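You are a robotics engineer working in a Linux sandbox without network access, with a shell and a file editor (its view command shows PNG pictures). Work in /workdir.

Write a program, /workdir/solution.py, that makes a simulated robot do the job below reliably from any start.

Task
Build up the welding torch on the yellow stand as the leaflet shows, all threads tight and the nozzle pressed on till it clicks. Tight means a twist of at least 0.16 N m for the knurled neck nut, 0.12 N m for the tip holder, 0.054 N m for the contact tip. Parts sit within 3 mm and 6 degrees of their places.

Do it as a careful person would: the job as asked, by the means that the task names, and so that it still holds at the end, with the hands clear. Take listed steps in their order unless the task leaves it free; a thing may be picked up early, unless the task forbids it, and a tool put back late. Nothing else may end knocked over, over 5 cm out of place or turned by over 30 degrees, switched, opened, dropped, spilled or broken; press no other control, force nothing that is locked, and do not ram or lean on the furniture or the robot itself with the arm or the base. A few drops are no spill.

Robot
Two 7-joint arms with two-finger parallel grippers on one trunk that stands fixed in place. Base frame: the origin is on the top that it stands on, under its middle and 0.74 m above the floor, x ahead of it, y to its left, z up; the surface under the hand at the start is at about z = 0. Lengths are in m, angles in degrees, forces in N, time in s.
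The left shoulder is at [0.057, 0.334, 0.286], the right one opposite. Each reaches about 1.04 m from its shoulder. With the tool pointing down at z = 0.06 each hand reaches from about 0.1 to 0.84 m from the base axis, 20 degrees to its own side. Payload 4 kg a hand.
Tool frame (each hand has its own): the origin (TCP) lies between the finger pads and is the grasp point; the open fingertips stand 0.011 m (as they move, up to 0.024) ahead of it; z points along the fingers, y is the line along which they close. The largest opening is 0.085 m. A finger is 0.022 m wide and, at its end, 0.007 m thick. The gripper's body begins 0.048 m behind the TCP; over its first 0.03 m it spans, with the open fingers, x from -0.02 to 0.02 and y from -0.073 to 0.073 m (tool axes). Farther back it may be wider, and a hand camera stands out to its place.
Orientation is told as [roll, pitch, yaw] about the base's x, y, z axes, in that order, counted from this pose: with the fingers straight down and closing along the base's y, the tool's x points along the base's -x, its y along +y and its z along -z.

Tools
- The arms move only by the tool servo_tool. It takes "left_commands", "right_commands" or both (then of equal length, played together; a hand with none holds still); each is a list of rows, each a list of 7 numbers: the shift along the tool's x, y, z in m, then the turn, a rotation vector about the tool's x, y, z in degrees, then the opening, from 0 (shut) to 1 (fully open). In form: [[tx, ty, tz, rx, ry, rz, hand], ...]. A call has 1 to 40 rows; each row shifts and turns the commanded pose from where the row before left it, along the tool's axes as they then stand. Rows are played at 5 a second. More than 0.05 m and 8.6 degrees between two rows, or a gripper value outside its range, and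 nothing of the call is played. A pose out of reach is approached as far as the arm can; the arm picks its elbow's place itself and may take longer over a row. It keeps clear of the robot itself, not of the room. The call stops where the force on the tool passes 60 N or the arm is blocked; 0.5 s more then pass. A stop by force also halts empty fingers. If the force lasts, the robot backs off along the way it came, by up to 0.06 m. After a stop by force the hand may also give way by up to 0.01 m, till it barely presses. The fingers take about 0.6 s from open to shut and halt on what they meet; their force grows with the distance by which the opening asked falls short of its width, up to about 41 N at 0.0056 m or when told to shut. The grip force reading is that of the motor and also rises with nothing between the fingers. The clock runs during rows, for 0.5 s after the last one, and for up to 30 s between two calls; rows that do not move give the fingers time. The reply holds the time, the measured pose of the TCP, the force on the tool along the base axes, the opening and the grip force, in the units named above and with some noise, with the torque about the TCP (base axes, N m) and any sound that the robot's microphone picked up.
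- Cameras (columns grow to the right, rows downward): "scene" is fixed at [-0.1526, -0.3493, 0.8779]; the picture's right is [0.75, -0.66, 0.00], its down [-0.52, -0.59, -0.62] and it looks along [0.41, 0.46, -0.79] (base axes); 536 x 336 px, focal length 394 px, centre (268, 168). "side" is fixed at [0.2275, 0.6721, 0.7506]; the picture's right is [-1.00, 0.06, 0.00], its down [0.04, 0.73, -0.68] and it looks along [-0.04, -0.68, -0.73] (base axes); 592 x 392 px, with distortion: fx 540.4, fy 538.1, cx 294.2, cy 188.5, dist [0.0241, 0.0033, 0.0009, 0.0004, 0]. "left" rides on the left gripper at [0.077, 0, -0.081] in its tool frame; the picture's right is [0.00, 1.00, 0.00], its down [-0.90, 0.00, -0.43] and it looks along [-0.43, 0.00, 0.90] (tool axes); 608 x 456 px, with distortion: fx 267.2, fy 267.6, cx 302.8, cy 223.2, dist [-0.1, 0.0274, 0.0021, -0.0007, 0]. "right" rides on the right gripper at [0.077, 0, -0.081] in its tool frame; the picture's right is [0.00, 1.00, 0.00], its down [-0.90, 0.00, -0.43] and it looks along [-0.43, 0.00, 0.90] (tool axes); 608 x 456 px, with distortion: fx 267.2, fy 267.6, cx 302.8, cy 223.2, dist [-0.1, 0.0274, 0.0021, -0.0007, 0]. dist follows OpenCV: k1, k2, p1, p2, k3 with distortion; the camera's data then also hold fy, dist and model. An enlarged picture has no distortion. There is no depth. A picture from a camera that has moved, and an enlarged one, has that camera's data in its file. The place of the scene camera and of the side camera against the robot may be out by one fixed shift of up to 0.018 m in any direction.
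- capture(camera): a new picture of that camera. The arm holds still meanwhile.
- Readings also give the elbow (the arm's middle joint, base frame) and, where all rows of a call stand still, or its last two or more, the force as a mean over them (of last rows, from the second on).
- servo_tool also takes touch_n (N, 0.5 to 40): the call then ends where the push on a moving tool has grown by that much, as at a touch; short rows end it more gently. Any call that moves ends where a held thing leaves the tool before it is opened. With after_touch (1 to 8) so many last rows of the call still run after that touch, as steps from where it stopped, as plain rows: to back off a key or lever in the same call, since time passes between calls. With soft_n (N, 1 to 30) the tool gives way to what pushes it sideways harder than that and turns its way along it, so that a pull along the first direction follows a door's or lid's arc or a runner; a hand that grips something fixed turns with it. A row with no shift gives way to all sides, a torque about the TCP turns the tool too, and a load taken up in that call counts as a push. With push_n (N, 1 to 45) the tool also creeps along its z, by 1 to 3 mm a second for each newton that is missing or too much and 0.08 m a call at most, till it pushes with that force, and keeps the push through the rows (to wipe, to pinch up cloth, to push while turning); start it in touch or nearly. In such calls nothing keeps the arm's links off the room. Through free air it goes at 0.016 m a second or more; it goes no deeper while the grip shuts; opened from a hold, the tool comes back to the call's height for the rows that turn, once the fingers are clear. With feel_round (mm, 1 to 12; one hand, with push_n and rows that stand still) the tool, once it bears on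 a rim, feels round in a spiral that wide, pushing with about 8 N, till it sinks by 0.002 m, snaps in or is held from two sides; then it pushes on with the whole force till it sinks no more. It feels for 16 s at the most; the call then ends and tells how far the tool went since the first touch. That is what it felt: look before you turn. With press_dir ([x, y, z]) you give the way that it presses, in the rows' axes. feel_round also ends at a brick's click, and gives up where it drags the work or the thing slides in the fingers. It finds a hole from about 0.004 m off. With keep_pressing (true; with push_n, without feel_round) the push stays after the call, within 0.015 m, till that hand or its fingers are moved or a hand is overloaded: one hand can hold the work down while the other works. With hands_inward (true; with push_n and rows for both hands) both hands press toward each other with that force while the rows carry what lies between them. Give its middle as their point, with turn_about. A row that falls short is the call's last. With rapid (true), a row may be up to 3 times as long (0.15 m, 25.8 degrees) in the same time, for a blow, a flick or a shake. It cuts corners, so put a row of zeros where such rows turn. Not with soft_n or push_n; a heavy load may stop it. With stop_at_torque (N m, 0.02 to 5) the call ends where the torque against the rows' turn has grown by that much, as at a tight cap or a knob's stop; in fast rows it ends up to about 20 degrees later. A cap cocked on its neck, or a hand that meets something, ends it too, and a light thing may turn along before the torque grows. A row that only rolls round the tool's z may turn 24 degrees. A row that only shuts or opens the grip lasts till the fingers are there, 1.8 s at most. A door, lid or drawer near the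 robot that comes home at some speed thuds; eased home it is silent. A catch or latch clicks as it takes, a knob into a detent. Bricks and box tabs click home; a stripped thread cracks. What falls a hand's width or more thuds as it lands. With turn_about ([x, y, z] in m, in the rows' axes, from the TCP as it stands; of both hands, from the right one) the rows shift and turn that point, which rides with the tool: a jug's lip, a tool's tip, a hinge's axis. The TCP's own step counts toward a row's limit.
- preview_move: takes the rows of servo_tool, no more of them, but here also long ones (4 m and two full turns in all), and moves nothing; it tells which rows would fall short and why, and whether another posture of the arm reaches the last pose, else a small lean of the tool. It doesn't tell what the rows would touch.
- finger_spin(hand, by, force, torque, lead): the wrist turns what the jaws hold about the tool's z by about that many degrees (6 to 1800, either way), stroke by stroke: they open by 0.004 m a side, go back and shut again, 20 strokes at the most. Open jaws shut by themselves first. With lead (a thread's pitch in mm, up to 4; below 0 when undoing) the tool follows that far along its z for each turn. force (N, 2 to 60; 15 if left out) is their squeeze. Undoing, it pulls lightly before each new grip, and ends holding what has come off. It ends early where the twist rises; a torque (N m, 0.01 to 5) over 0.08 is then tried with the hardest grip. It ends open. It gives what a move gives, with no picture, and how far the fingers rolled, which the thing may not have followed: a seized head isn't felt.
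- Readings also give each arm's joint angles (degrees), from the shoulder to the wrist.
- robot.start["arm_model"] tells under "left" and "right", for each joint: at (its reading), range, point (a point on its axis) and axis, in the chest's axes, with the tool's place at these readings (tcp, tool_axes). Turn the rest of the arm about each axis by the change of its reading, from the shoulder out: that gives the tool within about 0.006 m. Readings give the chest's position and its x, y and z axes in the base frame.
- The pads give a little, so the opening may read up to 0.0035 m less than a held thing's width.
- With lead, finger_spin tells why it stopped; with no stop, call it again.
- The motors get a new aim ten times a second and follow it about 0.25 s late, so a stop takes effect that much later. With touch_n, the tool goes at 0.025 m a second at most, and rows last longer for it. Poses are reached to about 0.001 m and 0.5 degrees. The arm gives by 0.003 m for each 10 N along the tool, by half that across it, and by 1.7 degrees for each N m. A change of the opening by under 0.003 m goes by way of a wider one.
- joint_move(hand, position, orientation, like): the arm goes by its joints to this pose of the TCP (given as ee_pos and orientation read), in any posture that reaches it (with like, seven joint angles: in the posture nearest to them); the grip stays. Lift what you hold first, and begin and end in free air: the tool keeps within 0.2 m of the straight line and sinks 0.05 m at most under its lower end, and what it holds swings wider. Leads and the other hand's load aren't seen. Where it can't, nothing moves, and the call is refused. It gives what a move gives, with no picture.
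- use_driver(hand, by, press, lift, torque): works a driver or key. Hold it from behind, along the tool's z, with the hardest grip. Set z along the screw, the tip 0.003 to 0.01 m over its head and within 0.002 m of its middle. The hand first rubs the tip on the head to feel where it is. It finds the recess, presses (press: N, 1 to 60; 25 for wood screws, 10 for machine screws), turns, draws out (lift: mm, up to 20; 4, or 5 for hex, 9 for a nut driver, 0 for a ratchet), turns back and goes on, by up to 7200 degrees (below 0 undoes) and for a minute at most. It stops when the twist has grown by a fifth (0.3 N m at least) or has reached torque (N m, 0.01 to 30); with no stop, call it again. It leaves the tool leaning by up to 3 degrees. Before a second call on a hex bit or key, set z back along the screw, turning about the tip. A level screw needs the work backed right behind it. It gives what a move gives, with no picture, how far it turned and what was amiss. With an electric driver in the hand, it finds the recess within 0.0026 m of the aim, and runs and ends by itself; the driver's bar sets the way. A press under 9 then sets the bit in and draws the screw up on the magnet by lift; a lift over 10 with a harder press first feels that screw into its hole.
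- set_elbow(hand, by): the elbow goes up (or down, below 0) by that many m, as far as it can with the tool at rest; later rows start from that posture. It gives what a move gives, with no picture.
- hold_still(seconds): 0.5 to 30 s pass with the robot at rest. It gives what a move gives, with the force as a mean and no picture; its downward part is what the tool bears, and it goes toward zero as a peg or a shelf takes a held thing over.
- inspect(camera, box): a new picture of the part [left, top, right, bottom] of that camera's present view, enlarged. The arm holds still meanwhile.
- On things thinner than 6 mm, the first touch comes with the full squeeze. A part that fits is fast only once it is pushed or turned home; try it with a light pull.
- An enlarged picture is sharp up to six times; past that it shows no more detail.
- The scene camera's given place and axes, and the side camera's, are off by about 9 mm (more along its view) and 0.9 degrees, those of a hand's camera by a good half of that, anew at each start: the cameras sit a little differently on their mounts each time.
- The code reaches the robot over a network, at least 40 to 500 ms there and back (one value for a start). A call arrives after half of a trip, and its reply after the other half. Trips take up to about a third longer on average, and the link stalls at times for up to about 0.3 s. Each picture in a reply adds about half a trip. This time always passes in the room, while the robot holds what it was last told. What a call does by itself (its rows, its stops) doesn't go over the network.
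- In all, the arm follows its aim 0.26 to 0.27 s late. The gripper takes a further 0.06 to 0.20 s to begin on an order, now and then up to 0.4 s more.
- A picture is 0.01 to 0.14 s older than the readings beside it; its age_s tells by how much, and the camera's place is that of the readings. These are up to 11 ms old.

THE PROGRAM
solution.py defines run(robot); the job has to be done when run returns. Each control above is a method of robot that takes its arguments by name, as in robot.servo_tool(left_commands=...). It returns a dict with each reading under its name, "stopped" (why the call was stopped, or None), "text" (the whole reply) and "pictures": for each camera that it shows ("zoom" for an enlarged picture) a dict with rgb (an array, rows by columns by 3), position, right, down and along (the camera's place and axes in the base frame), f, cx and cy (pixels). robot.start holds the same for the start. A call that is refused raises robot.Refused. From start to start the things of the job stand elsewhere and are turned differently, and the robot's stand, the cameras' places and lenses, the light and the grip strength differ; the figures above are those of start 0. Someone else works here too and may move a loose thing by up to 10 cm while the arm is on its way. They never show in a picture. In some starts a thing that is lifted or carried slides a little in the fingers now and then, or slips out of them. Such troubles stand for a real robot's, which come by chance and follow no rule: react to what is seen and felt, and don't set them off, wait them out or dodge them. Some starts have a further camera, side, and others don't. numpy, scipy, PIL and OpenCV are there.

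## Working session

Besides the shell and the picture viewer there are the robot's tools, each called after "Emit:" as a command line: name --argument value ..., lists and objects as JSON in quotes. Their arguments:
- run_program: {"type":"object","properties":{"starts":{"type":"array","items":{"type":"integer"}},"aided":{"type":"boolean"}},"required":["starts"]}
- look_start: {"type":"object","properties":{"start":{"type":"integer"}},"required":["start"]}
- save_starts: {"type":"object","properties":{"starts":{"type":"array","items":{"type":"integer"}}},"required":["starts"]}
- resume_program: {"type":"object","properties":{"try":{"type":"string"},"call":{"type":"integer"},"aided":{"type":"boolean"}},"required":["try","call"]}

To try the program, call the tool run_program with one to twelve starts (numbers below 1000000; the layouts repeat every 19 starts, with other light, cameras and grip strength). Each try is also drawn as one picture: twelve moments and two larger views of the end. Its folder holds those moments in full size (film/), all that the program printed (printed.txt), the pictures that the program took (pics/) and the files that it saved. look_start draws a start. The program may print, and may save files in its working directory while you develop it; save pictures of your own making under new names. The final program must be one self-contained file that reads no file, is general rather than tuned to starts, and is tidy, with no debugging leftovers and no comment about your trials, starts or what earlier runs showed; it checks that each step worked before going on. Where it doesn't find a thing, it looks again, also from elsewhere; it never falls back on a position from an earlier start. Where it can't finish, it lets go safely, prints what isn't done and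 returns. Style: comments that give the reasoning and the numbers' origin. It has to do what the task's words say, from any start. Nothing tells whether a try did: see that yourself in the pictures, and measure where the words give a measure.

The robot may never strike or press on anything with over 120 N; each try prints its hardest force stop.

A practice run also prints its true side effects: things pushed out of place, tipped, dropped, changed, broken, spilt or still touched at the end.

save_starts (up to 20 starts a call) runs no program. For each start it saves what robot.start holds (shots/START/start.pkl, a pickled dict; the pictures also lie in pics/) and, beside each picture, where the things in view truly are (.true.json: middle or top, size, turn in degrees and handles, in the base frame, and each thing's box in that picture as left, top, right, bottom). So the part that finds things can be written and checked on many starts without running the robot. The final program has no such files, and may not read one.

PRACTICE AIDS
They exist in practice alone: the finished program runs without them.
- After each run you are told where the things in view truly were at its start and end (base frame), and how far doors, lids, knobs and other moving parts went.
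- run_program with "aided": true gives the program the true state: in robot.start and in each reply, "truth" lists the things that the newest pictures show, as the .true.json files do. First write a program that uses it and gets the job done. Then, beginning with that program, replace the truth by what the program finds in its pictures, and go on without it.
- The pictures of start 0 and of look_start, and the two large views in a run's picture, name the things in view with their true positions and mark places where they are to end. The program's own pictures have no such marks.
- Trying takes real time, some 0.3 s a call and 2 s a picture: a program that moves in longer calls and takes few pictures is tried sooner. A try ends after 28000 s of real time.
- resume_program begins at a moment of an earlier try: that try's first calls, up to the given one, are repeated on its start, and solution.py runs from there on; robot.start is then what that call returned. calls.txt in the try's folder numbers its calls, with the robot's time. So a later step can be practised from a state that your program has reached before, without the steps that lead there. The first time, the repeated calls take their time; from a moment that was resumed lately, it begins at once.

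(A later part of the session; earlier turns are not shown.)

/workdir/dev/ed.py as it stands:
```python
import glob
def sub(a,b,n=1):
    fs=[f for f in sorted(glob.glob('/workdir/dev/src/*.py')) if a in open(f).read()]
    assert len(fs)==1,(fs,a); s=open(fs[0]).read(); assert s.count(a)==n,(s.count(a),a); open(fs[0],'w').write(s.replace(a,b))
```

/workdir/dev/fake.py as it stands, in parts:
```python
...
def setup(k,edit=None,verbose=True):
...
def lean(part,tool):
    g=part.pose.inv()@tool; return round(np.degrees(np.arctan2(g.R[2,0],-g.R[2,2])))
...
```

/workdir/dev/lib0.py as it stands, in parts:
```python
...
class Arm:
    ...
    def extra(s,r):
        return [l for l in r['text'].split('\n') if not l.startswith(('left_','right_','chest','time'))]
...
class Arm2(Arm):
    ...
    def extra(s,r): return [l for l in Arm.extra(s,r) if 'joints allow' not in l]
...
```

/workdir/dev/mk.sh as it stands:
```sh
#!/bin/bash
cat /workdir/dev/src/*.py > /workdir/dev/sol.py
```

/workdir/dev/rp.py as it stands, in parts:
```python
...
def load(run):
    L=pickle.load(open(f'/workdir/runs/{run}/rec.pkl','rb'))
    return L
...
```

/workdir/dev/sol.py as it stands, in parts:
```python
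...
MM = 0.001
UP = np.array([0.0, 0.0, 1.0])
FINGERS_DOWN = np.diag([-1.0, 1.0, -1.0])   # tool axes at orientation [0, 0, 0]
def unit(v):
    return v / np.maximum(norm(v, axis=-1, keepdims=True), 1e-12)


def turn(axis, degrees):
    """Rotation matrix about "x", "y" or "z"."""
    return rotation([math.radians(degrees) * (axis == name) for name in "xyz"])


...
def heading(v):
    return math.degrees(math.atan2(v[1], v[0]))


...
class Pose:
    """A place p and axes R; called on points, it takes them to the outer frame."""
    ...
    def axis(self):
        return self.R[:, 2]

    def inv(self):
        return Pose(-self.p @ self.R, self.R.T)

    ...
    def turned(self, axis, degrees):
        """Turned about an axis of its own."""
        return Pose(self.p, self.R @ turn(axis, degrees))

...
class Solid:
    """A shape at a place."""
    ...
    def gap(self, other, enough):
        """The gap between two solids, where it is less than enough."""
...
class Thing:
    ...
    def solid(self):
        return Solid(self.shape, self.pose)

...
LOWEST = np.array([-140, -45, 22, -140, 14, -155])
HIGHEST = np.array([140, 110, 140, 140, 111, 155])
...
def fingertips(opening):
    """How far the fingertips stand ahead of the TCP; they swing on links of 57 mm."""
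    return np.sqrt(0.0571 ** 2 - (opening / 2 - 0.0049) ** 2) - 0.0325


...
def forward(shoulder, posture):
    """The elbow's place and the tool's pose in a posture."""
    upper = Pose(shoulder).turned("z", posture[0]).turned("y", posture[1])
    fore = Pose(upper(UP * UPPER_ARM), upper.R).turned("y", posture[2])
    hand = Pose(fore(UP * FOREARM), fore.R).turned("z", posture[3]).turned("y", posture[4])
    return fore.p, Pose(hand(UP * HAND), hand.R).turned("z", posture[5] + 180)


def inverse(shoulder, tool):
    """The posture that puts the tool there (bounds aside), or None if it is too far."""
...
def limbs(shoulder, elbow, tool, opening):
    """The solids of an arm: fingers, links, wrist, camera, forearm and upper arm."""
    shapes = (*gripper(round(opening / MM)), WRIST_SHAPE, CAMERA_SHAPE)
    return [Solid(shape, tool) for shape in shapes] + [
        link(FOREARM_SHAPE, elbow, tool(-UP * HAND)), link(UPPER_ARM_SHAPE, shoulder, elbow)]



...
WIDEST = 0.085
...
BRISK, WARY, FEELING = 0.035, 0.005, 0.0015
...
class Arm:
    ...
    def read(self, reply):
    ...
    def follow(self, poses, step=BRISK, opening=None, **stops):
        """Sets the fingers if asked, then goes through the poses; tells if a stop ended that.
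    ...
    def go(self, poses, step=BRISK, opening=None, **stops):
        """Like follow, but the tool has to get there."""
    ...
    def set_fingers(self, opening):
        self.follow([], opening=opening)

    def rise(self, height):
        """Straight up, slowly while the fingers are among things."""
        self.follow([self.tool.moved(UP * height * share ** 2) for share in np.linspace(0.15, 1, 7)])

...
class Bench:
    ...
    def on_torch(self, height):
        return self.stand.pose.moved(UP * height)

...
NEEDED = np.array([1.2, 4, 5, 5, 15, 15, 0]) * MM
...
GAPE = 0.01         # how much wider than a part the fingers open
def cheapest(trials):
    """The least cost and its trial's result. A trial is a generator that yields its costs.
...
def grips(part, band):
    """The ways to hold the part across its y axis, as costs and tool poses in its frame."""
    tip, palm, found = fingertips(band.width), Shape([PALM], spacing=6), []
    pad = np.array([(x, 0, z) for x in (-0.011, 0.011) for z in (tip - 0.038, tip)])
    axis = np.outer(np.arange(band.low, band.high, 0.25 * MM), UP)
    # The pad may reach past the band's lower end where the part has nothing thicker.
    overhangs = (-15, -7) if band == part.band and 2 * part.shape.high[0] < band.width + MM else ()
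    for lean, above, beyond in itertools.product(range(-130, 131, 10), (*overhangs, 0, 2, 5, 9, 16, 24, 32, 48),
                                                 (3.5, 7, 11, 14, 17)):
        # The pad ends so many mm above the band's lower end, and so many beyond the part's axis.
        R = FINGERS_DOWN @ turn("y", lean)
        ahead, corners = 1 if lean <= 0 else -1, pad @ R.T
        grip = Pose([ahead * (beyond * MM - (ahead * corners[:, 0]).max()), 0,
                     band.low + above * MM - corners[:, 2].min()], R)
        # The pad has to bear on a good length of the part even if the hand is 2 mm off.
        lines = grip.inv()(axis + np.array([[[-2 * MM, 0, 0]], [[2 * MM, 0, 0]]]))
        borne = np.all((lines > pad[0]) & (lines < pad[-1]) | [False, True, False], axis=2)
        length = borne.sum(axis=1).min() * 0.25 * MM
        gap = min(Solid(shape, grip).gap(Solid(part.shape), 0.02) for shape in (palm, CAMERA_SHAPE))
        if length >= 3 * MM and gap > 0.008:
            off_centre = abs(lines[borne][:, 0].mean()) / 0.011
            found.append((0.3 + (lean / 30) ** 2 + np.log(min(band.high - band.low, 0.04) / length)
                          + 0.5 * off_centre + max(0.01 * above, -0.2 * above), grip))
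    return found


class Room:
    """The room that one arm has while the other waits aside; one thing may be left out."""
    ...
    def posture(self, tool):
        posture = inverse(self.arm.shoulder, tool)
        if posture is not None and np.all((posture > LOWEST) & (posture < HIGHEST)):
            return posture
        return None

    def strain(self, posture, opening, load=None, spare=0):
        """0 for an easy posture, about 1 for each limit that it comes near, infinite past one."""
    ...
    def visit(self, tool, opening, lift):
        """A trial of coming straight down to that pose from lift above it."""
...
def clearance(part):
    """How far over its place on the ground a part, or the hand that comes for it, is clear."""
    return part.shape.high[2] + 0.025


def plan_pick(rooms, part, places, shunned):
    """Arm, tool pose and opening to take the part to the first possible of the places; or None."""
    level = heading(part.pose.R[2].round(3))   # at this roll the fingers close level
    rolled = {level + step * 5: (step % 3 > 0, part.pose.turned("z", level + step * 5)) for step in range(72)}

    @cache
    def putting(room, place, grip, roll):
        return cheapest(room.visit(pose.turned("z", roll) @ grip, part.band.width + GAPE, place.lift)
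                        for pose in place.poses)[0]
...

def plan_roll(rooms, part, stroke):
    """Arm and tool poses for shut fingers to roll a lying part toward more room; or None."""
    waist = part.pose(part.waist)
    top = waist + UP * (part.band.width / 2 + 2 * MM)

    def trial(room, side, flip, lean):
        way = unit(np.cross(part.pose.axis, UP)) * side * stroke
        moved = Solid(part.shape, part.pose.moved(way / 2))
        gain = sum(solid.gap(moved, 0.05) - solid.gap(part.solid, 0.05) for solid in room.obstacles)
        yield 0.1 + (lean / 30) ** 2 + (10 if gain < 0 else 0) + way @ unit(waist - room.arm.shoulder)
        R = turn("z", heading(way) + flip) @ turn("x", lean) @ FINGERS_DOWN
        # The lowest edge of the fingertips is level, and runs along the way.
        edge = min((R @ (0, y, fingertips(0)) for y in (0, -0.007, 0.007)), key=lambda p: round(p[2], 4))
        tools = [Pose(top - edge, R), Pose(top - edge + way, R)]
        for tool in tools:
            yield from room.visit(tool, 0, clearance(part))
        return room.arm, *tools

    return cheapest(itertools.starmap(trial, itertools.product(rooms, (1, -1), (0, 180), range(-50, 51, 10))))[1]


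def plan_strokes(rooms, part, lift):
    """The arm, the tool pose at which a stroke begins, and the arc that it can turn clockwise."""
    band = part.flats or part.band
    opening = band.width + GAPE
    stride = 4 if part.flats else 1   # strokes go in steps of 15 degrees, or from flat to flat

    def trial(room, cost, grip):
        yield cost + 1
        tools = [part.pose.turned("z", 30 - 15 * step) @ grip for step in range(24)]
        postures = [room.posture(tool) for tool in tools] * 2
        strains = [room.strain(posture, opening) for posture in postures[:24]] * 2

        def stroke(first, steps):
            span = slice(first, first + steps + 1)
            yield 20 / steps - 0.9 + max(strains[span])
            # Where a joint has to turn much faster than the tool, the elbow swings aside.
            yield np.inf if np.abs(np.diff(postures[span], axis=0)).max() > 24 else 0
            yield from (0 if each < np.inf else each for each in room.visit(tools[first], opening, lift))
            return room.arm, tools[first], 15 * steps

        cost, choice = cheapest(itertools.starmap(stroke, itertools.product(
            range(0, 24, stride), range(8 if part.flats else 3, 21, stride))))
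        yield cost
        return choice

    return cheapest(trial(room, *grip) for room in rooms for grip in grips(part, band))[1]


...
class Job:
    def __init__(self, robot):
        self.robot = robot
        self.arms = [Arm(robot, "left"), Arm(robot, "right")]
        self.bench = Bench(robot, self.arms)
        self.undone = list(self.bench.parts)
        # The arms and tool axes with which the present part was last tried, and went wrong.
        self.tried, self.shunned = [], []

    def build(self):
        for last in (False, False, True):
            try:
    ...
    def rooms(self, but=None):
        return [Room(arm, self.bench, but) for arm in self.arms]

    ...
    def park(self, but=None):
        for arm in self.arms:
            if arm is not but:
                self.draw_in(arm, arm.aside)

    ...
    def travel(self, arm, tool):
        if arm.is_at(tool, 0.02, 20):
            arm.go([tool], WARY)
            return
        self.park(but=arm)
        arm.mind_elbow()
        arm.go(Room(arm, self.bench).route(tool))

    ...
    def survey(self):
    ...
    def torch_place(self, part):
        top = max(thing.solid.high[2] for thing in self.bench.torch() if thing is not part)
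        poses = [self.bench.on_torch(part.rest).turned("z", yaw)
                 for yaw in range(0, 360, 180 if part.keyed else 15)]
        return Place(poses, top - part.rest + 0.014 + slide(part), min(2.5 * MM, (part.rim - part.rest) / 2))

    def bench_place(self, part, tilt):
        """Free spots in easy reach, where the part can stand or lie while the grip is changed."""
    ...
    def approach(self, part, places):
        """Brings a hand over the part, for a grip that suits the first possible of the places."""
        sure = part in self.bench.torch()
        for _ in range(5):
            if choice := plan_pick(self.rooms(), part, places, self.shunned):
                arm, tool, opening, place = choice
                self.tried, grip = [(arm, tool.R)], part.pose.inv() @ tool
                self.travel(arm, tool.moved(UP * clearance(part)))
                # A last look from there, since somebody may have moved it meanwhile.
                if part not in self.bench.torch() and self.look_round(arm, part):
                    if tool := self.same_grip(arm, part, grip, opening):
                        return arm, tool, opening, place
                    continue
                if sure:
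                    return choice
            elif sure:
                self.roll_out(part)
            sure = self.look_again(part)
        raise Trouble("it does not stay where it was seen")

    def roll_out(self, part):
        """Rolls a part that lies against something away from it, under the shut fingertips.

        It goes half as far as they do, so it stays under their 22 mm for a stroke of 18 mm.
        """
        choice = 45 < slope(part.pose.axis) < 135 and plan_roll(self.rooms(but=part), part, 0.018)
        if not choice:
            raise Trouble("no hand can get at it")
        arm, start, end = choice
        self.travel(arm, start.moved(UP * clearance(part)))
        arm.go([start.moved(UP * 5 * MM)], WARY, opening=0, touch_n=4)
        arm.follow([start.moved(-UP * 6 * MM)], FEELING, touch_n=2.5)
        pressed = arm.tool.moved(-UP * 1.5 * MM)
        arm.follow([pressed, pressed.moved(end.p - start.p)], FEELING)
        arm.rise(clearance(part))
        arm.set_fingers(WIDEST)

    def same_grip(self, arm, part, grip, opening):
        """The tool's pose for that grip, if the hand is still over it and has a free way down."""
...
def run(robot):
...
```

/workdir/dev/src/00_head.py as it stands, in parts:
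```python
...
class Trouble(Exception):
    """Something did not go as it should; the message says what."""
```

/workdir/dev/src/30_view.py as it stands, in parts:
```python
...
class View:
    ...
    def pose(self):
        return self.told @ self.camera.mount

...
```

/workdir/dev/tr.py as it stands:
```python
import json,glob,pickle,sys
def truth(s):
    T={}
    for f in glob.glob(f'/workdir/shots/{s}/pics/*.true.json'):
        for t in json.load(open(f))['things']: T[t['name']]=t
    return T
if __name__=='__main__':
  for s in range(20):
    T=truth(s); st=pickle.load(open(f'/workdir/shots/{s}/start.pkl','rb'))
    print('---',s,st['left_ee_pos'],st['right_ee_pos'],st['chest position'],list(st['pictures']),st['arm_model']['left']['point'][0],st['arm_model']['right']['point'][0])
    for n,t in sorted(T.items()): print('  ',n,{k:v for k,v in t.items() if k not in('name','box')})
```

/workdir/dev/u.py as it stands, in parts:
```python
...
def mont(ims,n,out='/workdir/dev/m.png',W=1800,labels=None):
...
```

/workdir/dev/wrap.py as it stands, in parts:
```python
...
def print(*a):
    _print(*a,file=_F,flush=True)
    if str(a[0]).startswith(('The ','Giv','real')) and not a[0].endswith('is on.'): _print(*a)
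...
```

```bash
cd /workdir/dev; export OMP_NUM_THREADS=1 OPENBLAS_NUM_THREADS=1; cat > w.py <<'E'
from fake import *
def world(k,upto,edit=None):
    F=setup(k,edit); J=sol.Job(F); J.survey(); J.park()
    for p in J.bench.parts:
        if p.name.split()[-1]==upto: return F,J,p
        p.pose=F.true[p.name]=J.bench.on_torch(p.seat); J.undone.remove(p)
def why(room,tool,opening,J):
    q=inverse(room.arm.shoulder,tool)
    if q is None: return 'far'
    if room.posture(tool) is None: return 'lim%s'%np.flatnonzero((q<=LOWEST)|(q>=HIGHEST))
    names={id(t.shape):t.name for t in [J.bench.stand,J.bench.leaflet,J.bench.block,*J.bench.parts]}
    out=[]
    for n,s,need in zip('fing link wrist cam fore upper'.split(),limbs(room.arm.shoulder,*forward(room.arm.shoulder,q),opening),NEEDED):
        if s.pose(s.shape.corners)[:,2].min()<need: out.append(n+'-floor')
        for o,own in zip(room.obstacles,room.own_base):
            if not(own and n=='upper') and s.gap(o,0.05)<need: out.append(n+'-'+names.get(id(o.shape),'robot'))
    return ' '.join(out) or 'ok'
E
cat > a.py <<'E'
from w import *
from collections import Counter
F,J,p=world(9,'tip'); print(J.bench.leaflet.pose.p)
for room in J.rooms():
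    C=Counter(); level=heading(p.pose.R[2].round(3))
    for c,g in grips(p,p.band):
        for roll in range(0,360,5):
            t=p.pose.turned('z',level+roll)@g
            if t.axis[2]<0:
                y=why(room,t,0.015,J)
                if 'floor' not in y and y!='far' and min(roll%180,-roll%180)<11: C[(lean(p,t),y)]+=1
    print(room.arm.name,sorted(C.items()))
print(Counter(lean(p,p.pose@g) for c,g in grips(p,p.band)))
E
python a.py
```

```text
[0.451 0.198 0.   ]
left [((-60, 'lim[2]'), 24), ((-50, 'fing-nylon block upper-leaflet'), 1), ((-50, 'lim[2]'), 23), ((-40, 'fing-nylon block fore-leaflet upper-leaflet'), 1), ((-40, 'fore-leaflet upper-leaflet'), 1), ((-30, 'fing-nylon block wrist-leaflet fore-leaflet upper-leaflet'), 1), ((-30, 'wrist-leaflet fore-leaflet upper-leaflet'), 2), ((-10, 'lim[5]'), 20), ((0, 'lim[5]'), 22), ((50, 'fing-nylon block upper-leaflet'), 1), ((50, 'lim[2]'), 23), ((60, 'lim[2]'), 24)]
right []
Counter({-90: 30, 0: 30, 90: 30, -10: 29, 10: 29, -80: 27, -20: 27, 20: 27, 80: 27, -100: 26, 100: 26, -70: 25, -30: 25, 30: 25, 70: 25, -60: 24, 60: 24, -50: 23, -40: 23, 40: 23, 50: 23, -110: 20, 110: 20, -120: 14, 120: 14, -130: 11, 130: 11})
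```

```bash
cd /workdir/dev; export OMP_NUM_THREADS=1 OPENBLAS_NUM_THREADS=1; cat >> ed.py <<'E'
def between(f,a,b,new):
    f=glob.glob(f'/workdir/dev/src/{f}*')[0]
    s=open(f).read(); i=s.index(a); j=s.index(b,i) if b else len(s); open(f,'w').write(s[:i]+new+s[j:])
E
cat > e.py <<'E'
from ed import *
between('70','def plan_pick(','def plan_roll(','''# Ways to take a part, for ever tighter spots: the step between the rolls that are tried, the gape,
# and the angles at which the fingers may come askew (closing, they set a loose part straight).
MANNERS = [(15, GAPE, (0,)), (5, GAPE / 2, (0,)), (7.5, GAPE / 2, (-12, 12, -24, 24, -36, 36))]


def plan_pick(rooms, part, places, shunned):
    """Arm, tool pose, opening and place, to take the part to the first possible place; or None."""
    level, waist = heading(part.pose.R[2].round(3)), Pose(part.waist)   # so rolled, the fingers close level

    @cache
    def putting(room, place, grip, roll):
        return cheapest(room.visit(pose.turned("z", roll) @ grip, part.band.width + GAPE, place.lift)
                        for pose in place.poses)[0]

    @cache
    def frame(roll, skew):
        return part.pose.turned("z", roll) @ waist.turned("x", skew) @ waist.inv()

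    def reaching(room, tool, opening):
        # A grip within 30 degrees of one that went wrong costs extra.
        yield 0.01 + 3 * sum(np.sum(tool.R * R) > 2.73 for arm, R in shunned if arm is room.arm)
        yield from room.visit(tool, opening, clearance(part))
        return room.arm, tool, opening

    @cache
    def taking(room, grip, rolls, gape, skew):
        opening = part.band.width + gape + 0.016 * math.radians(abs(skew))
        return cheapest(reaching(room, frame(roll, skew) @ grip, opening)
                        for roll in rolls if frame(roll, skew).R[2] @ grip.axis < 0.01)

    def trial(room, place, cost, grip, rolls, gape, skew):
        yield cost + abs(skew) / 3
        cost, choice = taking(room, grip, rolls, gape, skew)
        yield cost
        yield putting(room, place, grip, rolls[0] if part.keyed else 0)
        return (*choice, place)

    for (step, gape, skews), place in itertools.product(MANNERS[:2] if part.keyed else MANNERS, places):
        # The roll at which it is taken matters for the putting only if the part is keyed.
        rolls = tuple(level + np.arange(0, 360, step))
        options = itertools.product(rooms, grips(part, part.band), zip(rolls) if part.keyed else [rolls], skews)
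        if choice := cheapest(trial(room, place, *grip, some, gape, skew) for room, grip, some, skew in options)[1]:
            return choice
    return None


''')
sub('0, 2, 5, 9, 16, 24, 32, 48','0, 2, 5, 9, 13, 22, 32, 48')
E
python e.py; ./mk.sh; cat > a.py <<'E'
from w import *
for k in (9,14,0,2):
    F,J,p=world(k,'tip')
    c=sol.plan_pick(J.rooms(),p,[J.torch_place(p),J.bench_place(p,0),J.bench_place(p,90)],[])
    if c: print(c[1].p,rpy(c[1].R),c[2],inverse(c[0].shoulder,c[1]),Room(c[0],J.bench).strain(inverse(c[0].shoulder,c[1]),c[2]))
E
python a.py
```

```text
[tip NONE 16s] [tip r -30 z43 narrow 6s] [ 0.8567 -0.1997  0.0432] [ 13.79   -29.2797 -66.3449] 0.018351032163829113 [ 19.3543  75.6056  30.0735 -31.5695  60.5232 -85.4412] 0.7971891185590343
[tip l -20 z45 2s] [ 0.192  -0.0877  0.0449] [  0. -20.  95.] 0.02 [-74.8913  49.5715  85.5929   3.8104  64.5983   7.8741] 0.13055259168173197
[tip r -20 z45 4s] [ 0.4461 -0.1602  0.0449] [ -0. -20.  94.] 0.02 [  9.2611  37.9972 115.6347  41.1845  31.1457  58.7695] 0.1544337974972066
```

```bash
cd /workdir/dev; export OMP_NUM_THREADS=1 OPENBLAS_NUM_THREADS=1; cat > a.py <<'E'
from w import *
from collections import Counter
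F,J,p=world(9,'tip'); W=Pose(p.waist)
for room in J.rooms():
  for skew in range(-60,61,12):
    C=Counter(); level=heading(p.pose.R[2].round(3))
    for c,g in grips(p,p.band):
        for roll in (-15,-7,0,7,15,165,173,180,187,195):
            t=p.pose.turned('z',level+roll)@W.turned('x',skew*(1 if roll<90 else -1))@W.inv()@g
            if t.axis[2]<0:
                y=why(room,t,0.015+0.016*np.radians(abs(skew)),J)
                if 'floor' not in y and y!='far' and 'lim' not in y and 'wrist' not in y and 'fore' not in y: C[(lean(p,p.pose@g),y)]+=1
    print(room.arm.name,skew,sorted(C.items()))
st=pickle.load(open('/workdir/shots/9/start.pkl','rb')); mont([st['pictures'][c]['rgb'] for c in st['pictures']]+[np.array(Image.open(f'/workdir/runs/018_start9/pics/{n}_zoom.png').convert('RGB')) for n in ('087','088')],3)
E
python a.py; grep -h "tip .. OK" ../runs/018_start9/printed.txt
```

```text
left -60 []
left -48 []
left -36 []
left -24 []
left -12 []
left 0 [((-50, 'fing-nylon block upper-leaflet'), 1), ((50, 'fing-nylon block upper-leaflet'), 1)]
left 12 [((-50, 'fing-nylon block upper-leaflet'), 2), ((-40, 'fing-nylon block'), 2), ((50, 'fing-nylon block upper-leaflet'), 2)]
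left 24 [((-50, 'fing-nylon block'), 1), ((-50, 'fing-nylon block upper-leaflet'), 1)]
left 36 [((-50, 'fing-nylon block'), 1), ((-50, 'fing-nylon block fing-contact tip'), 1)]
left 48 [((-50, 'fing-nylon block'), 1), ((-50, 'fing-nylon block fing-contact tip'), 1), ((-40, 'fing-nylon block fing-contact tip link-nylon block'), 1), ((-40, 'fing-nylon block link-nylon block'), 1), ((-30, 'fing-nylon block fing-contact tip link-nylon block'), 2), ((-30, 'fing-nylon block link-nylon block'), 1), ((50, 'fing-nylon block'), 1), ((50, 'fing-nylon block fing-contact tip'), 1)]
left 60 [((-50, 'fing-nylon block fing-contact tip'), 2), ((-50, 'fing-nylon block fing-contact tip link-nylon block'), 1), ((-40, 'fing-nylon block fing-contact tip link-nylon block'), 1), ((-40, 'fing-nylon block link-nylon block'), 1), ((40, 'fing-nylon block fing-contact tip link-nylon block'), 1), ((50, 'fing-nylon block fing-contact tip'), 2)]
right -60 [((-130, 'fing-nylon block fing-contact tip'), 1), ((-120, 'fing-nylon block fing-contact tip'), 1), ((120, 'fing-nylon block fing-contact tip'), 1), ((130, 'fing-nylon block fing-contact tip'), 1)]
right -48 []
right -36 []
right -24 []
right -12 []
right 0 []
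right 12 []
right 24 [((-40, 'fing-nylon block'), 2), ((-30, 'fing-nylon block'), 2), ((-30, 'fing-nylon block link-nylon block'), 1)]
right 36 [((-60, 'fing-nylon block'), 1), ((-50, 'fing-nylon block'), 1), ((-50, 'fing-nylon block fing-contact tip'), 1), ((-40, 'fing-nylon block fing-contact tip link-nylon block'), 1), ((-40, 'fing-nylon block link-nylon block'), 1), ((-30, 'fing-nylon block fing-contact tip link-nylon block'), 2), ((-30, 'fing-nylon block link-nylon block'), 1), ((50, 'fing-nylon block'), 1), ((50, 'fing-nylon block fing-contact tip'), 1), ((60, 'fing-nylon block'), 1)]
right 48 [((-60, 'fing-nylon block fing-contact tip'), 2), ((-50, 'fing-nylon block'), 1), ((-50, 'fing-nylon block fing-contact tip'), 1), ((-40, 'fing-nylon block fing-contact tip link-nylon block'), 1), ((-40, 'fing-nylon block link-nylon block'), 1), ((50, 'fing-nylon block'), 1), ((50, 'fing-nylon block fing-contact tip'), 1), ((60, 'fing-nylon block fing-contact tip'), 2)]
right 60 [((-70, 'fing-nylon block fing-contact tip'), 1), ((-60, 'fing-nylon block fing-contact tip'), 4), ((-50, 'fing-nylon block fing-contact tip'), 2), ((-40, 'fing-nylon block fing-contact tip link-nylon block'), 1), ((40, 'fing-nylon block fing-contact tip link-nylon block'), 1), ((50, 'fing-nylon block fing-contact tip'), 2), ((60, 'fing-nylon block fing-contact tip'), 4)]
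 #74 t108 reco tip ri OK s0.74 sh0.60 c0.55 alt0.00 [ 0.85   -0.0661  0.005 ] tilt90.0 err [-2.   0.9  0. ] T90 4.1s
```

View /workdir/dev/m.png

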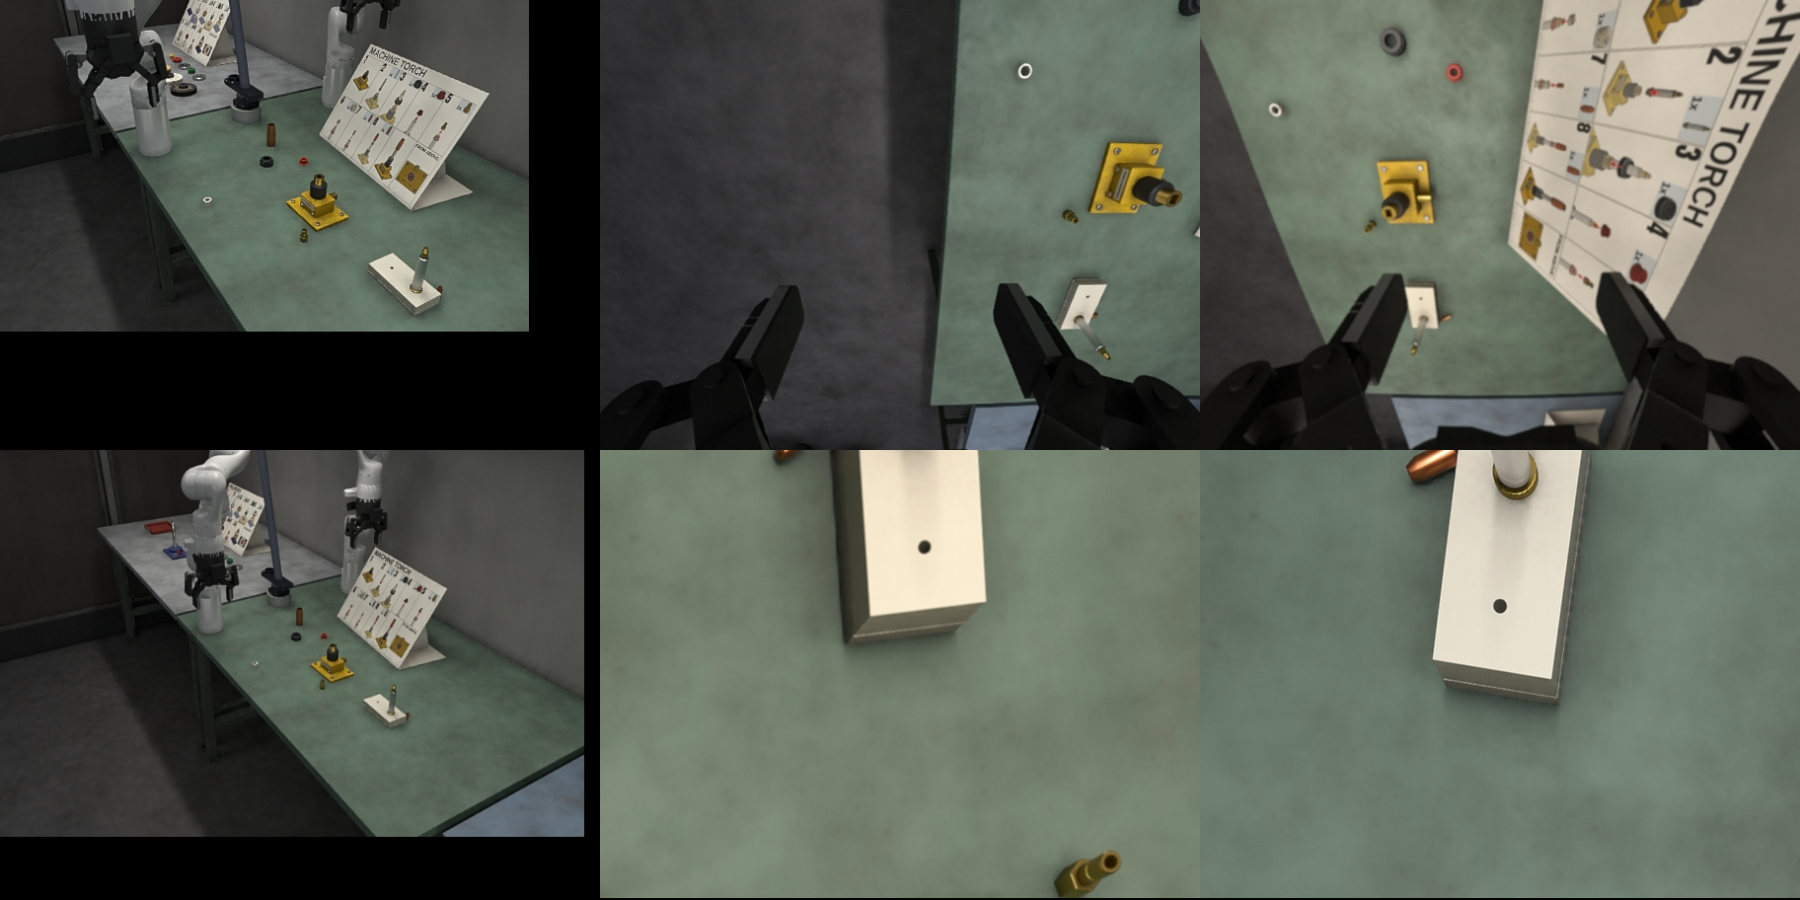

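```bash
cd /workdir/dev; export OMP_NUM_THREADS=1 OPENBLAS_NUM_THREADS=1; cat > e.py <<'E'
from ed import *
sub('''def plan_strokes(''','''def plan_shift(rooms, block, way):
    """Arm and tool pose to hold the block across, and to move it by that way; or None."""
    width, moved = 2 * block.shape.high[1], Solid(block.shape, block.pose.moved(way))

    def trial(room, along, flip, lean):
        yield 0.1 + (lean / 30) ** 2 + abs(along) / 0.04
        yield 0 if all(solid.gap(moved, 0.01) > 0.005 for solid in room.obstacles) else np.inf
        tips = block.pose @ Pose((along, 0, 0.01), turn("z", flip) @ FINGERS_DOWN @ turn("y", lean))
        tool = tips @ Pose(-UP * fingertips(width))
        for each in (tool, tool.moved(way)):
            yield from room.visit(each, width + GAPE, clearance(block))
        return room.arm, tool

    options = itertools.product(rooms, np.linspace(-0.04, 0.04, 5), (0, 180), range(-40, 41, 10))
    return cheapest(itertools.starmap(trial, options))[1]


def plan_strokes(''')
sub('''            elif sure:
                self.roll_out(part)
''','''            elif sure and not (self.shift_block(part) or self.roll_out(part)):
                raise Trouble("no hand can get at it")
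''')
sub('''        if not choice:
            raise Trouble("no hand can get at it")
        arm, start, end = choice''','''        if not choice:
            return False
        arm, start, end = choice''')
sub('''        arm.rise(clearance(part))
        arm.set_fingers(WIDEST)
''','''        arm.rise(clearance(part))
        arm.set_fingers(WIDEST)
        return True
''')
sub('''    def roll_out(self, part):''','''    def shift_block(self, part):
        """Moves the block 3 cm away from a part that is against it; once only, as 5 cm is the limit."""
        block = self.bench.block
        if self.block_shifted or not block.pose or block.solid.gap(part.solid, 0.03) > 0.02:
            return False
        way, opening = unit((block.middle - part.middle) * (1, 1, 0)) * 0.03, 2 * block.shape.high[1] + GAPE
        if not (choice := plan_shift(self.rooms(but=block), block, way)):
            return False
        arm, tool = choice
        self.travel(arm, tool.moved(UP * clearance(block)))
        arm.go([tool], WARY, opening, touch_n=4)
        arm.set_fingers(0)
        self.block_shifted, block.pose = True, block.pose.moved(way)
        arm.follow([tool.moved(UP * 2 * MM), tool.moved(way + UP * 2 * MM), tool.moved(way)], FEELING)
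        arm.set_fingers(opening)
        arm.rise(clearance(block))
        return True

    def roll_out(self, part):''')
sub('''        self.tried, self.shunned = [], []

''','''        self.tried, self.shunned = [], []
        self.block_shifted = False

''')
E
python e.py; ./mk.sh; cat > a.py <<'E'
from w import *
F,J,p=world(9,'tip'); print(J.shift_block(p),J.bench.block.pose.p)
c=sol.plan_pick(J.rooms(),p,[J.torch_place(p),J.bench_place(p,0),J.bench_place(p,90)],[])
if c: print(c[1].p,rpy(c[1].R),c[2],inverse(c[0].shoulder,c[1]),Room(c[0],J.bench).strain(inverse(c[0].shoulder,c[1]),c[2]))
import cProfile,pstats
F,J,p=world(2,'nozzle')
cProfile.run('sol.plan_pick(J.rooms(),p,[J.torch_place(p)],[])','prof'); pstats.Stats('prof').sort_stats('cumtime').print_stats(14)
E
python a.py | cut -c1-150
```

```text
True [ 0.7834 -0.1333  0.    ]
[tip l -40 z26 narrow 9s] [ 0.8396 -0.054   0.0257] [ -0.  50. 134.] 0.018351032163829113 [-19.1433  72.1497  55.054  -74.0749  21.0928  91.025 ] 2.04
[nozzle r -10 z35 25s] Tue Dec 22 16:45:10 2026    prof

         16290887 function calls (16261063 primitive calls) in 25.177 seconds

   Ordered by: cumulative time
   List reduced from 184 to 14 due to restriction <14>

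   ncalls  tottime  percall  cumtime  percall filename:lineno(function)
        1    0.000    0.000   25.176   25.176 {built-in method builtins.exec}
        1    0.000    0.000   25.176   25.176 <string>:1(<module>)
        1    0.001    0.001   25.175   25.175 /workdir/dev/fake.py:77(pp)
        1    0.002    0.002   25.174   25.174 /workdir/dev/sol.py:1218(plan_pick)
    228/1    0.046    0.000   24.971   24.971 /workdir/dev/sol.py:1055(cheapest)
31646/2388    0.017    0.000   24.963    0.010 {built-in method builtins.next}
     4543    0.003    0.000   24.962    0.005 /workdir/dev/sol.py:1243(trial)
      224    0.012    0.000   24.831    0.111 /workdir/dev/sol.py:1237(taking)
    29103    0.107    0.000   24.793    0.001 /workdir/dev/sol.py:1142(visit)
    34247    0.019    0.000   24.688    0.001 /workdir/dev/sol.py:1231(reaching)
    18207    1.404    0.000   23.541    0.001 /workdir/dev/sol.py:1120(strain)
   167833    4.379    0.000   16.271    0.000 /workdir/dev/sol.py:222(gap)
  1835403    5.628    0.000    5.628    0.000 {method 'reduce' of 'numpy.ufunc' objects}
   984001    4.095    0.000    4.207    0.000 /workdir/dev/sol.py:76(__call__)
```

```bash
cd /workdir/dev; ls; wc -l src/*; cat mk.sh mkdev.sh wrap.py
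```

```text
a.py
e.py
e1.py
e2.py
e3.py
e4.py
ed.py
f1.txt
f2.txt
f9.txt
fake.py
k0.py
lib0.py
m.png
m2.png
m_scene.png
m_side.png
meas.py
meas2.py
meas3.py
mk.sh
mkdev.sh
mont.py
o1.txt
old
only_survey.py
prof
rp.py
sc.py
sol.py
src
src_bak_1630
stand2.pkl
stand2b.pkl
stands.json
t1.py
t10.py
t11.py
t12.py
t13.py
t2.py
t3.py
t4.py
t5.py
t6.py
t7.py
t8.py
t9.py
tr.py
u.py
v1.py
v10.py
v11.py
v12.py
v13.py
v2.py
v3.py
v4.py
v5.py
v6.py
v7.py
v8.py
v9.py
vers
w.py
wrap.py
zs.py
   30 src/00_head.py
  203 src/10_geom.py
  148 src/20_things.py
  276 src/30_view.py
   79 src/40_body.py
  124 src/50_arm.py
  183 src/60_bench.py
  280 src/70_plan.py
  549 src/80_job.py
 1872 total
#!/bin/bash
cat /workdir/dev/src/*.py > /workdir/dev/sol.py
#!/bin/bash
cd /workdir/dev; ./mk.sh; cat sol.py wrap.py $@ > ../solution.py; mkdir -p vers; cp ../solution.py vers/$(date +%d_%H%M%S).py


# ======== DEV WRAPPER (not part of the final program)
import pickle as _pk, time as _tm, traceback as _tb
np.set_printoptions(precision=4,suppress=True,linewidth=170)
_F=open('log.txt','w'); _print=print; _T0=_tm.time(); _CAP=1500
def print(*a):
    _print(*a,file=_F,flush=True)
    if str(a[0]).startswith(('The ','Giv','real')) and not a[0].endswith('is on.'): _print(*a)
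_TRUTH={}; _LOG=[]; _T=[0]
class _Rec:
    def __init__(s,robot):
        s.robot=robot; s.start=robot.start; s.Refused=robot.Refused; s.note('start',{},robot.start)
    def note(s,name,k,r):
        for t in r.get('truth',[]): _TRUTH[t['name']]=t
        _T[0]=r.get('time',_T[0])
        r=dict(r); r['pictures']={c:{**p,'rgb':cv2.imencode('.png',np.ascontiguousarray(p['rgb']))[1]} for c,p in r.get('pictures',{}).items()}
        _LOG.append((name,k,r))
    def __getattr__(s,name):
        def call(**k):
            assert _tm.time()-_T0<_CAP,'dev time cap'
            try: r=getattr(s.robot,name)(**k)
            except s.robot.Refused as e:
                print('   REFUSED',name,e); _LOG.append((name,k,str(e))); raise
            s.note(name,k,r)
            extra=[l for l in r['text'].split('\n') if not l.startswith(('left_','right_','chest','time')) and 'joints allow' not in l]
            if name not in('capture','inspect') and (extra or name=='set_elbow'):
                h=k.get('hand') or ('left' if 'left_commands' in k else 'right')
                print(f'   #{len(_LOG)-1} t{_T[0]:.0f}',name[:5],h[0],r[h+'_ee_pos'],'F',r[h+'_wrist_force'],'T',r[h+'_torque'],'w',r[h+'_width'],' '.join(extra).replace('the force on the tool changed by as much as was asked','TOUCH').split('; the comm')[0].replace('stopped in ','').replace(' (right hand)','').replace(' (left hand)','')[:90])
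            return r
        return call
_fit=fit; _FITS=[]
def fit(views,thing,*a,**k):
    f=_fit(views,thing,*a,**k); _FITS.append(f); f.views=views; return f
def _trace(cls,name):
    old=getattr(cls,name)
    def new(self,*a,**k):
        del _FITS[:]; t=_tm.process_time(); r=old(self,*a,**k); thing=next(x for x in a if isinstance(x,Thing))
        fs=sorted(_FITS,key=lambda f:-f.merit); tr=_TRUTH.get(thing.name)
        if fs:
            f=fs[0]; m=f.pose(thing.shape.middle); alt=[g.merit for g in fs if abs(slope(g.pose.axis)-slope(f.pose.axis))>30]
            print(f' #{len(_LOG)-1} t{_T[0]:.0f} {name[:4]} {thing.name.split()[-1]}','+'.join(v.camera.name[:2] for v in f.views),'OK' if r else 'NO',f's{f.support:.2f} sh{f.share:.2f} c{f.tint:.2f} alt{max(alt,default=0):.2f}',m,f'tilt{slope(f.pose.axis):.1f}',
                  f"err {np.round((m-tr['centre'])*1e3,1)} T{tr['tilt']}" if tr else '',f'{_tm.process_time()-t:.1f}s')
            _HOOK(name,thing,f,r)
        return r
    setattr(cls,name,new)
_HOOK=lambda *a:None
_trace(Bench,'recognise'); _trace(Bench,'measure')
def _lean(part,tool):
    g=part.pose.inv()@tool; return round(np.degrees(np.arctan2(g.R[2,0],-g.R[2,2])))
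_pp,_ps=plan_pick,plan_strokes
def plan_pick(rooms,part,*a):
    c=_pp(rooms,part,*a); print('PLAN',part.name,f'{c[0].name} lean {_lean(part,c[1])} {c[1].p} q {inverse(c[0].shoulder,c[1]).round()}' if c else 'NONE'); return c
def plan_strokes(rooms,part,*a):
    c=_ps(rooms,part,*a); print('STROKES',f'{c[0].name} lean {_lean(part,c[1])} z {c[1].p[2]:.4f} arc {c[2]}' if c else 'NONE'); return c
_cal=Job.calibrate
def _cal2(self):
    _cal(self); print('CAL',self.bench.stand.pose.p,round(heading(self.bench.stand.pose.R[:,0]),2),*[f'\n    {c.name} {np.round(c.mount.p*1e3,1)} {np.round(np.degrees(rotvec(c.mount.R)),2)}' for c in self.bench.cameras])
Job.calibrate=_cal2
_run=run
def run(robot):
    t=_tm.time()
    try: _run(_Rec(robot))
    except Exception as e: _tb.print_exc(file=_F); _print('EXC',repr(e))
    finally:
        _pk.dump(_LOG,open('rec.pkl','wb')); print(f'real {_tm.time()-t:.0f} cpu {_tm.process_time():.0f} sim {_T[0]} calls {len(_LOG)}')
```

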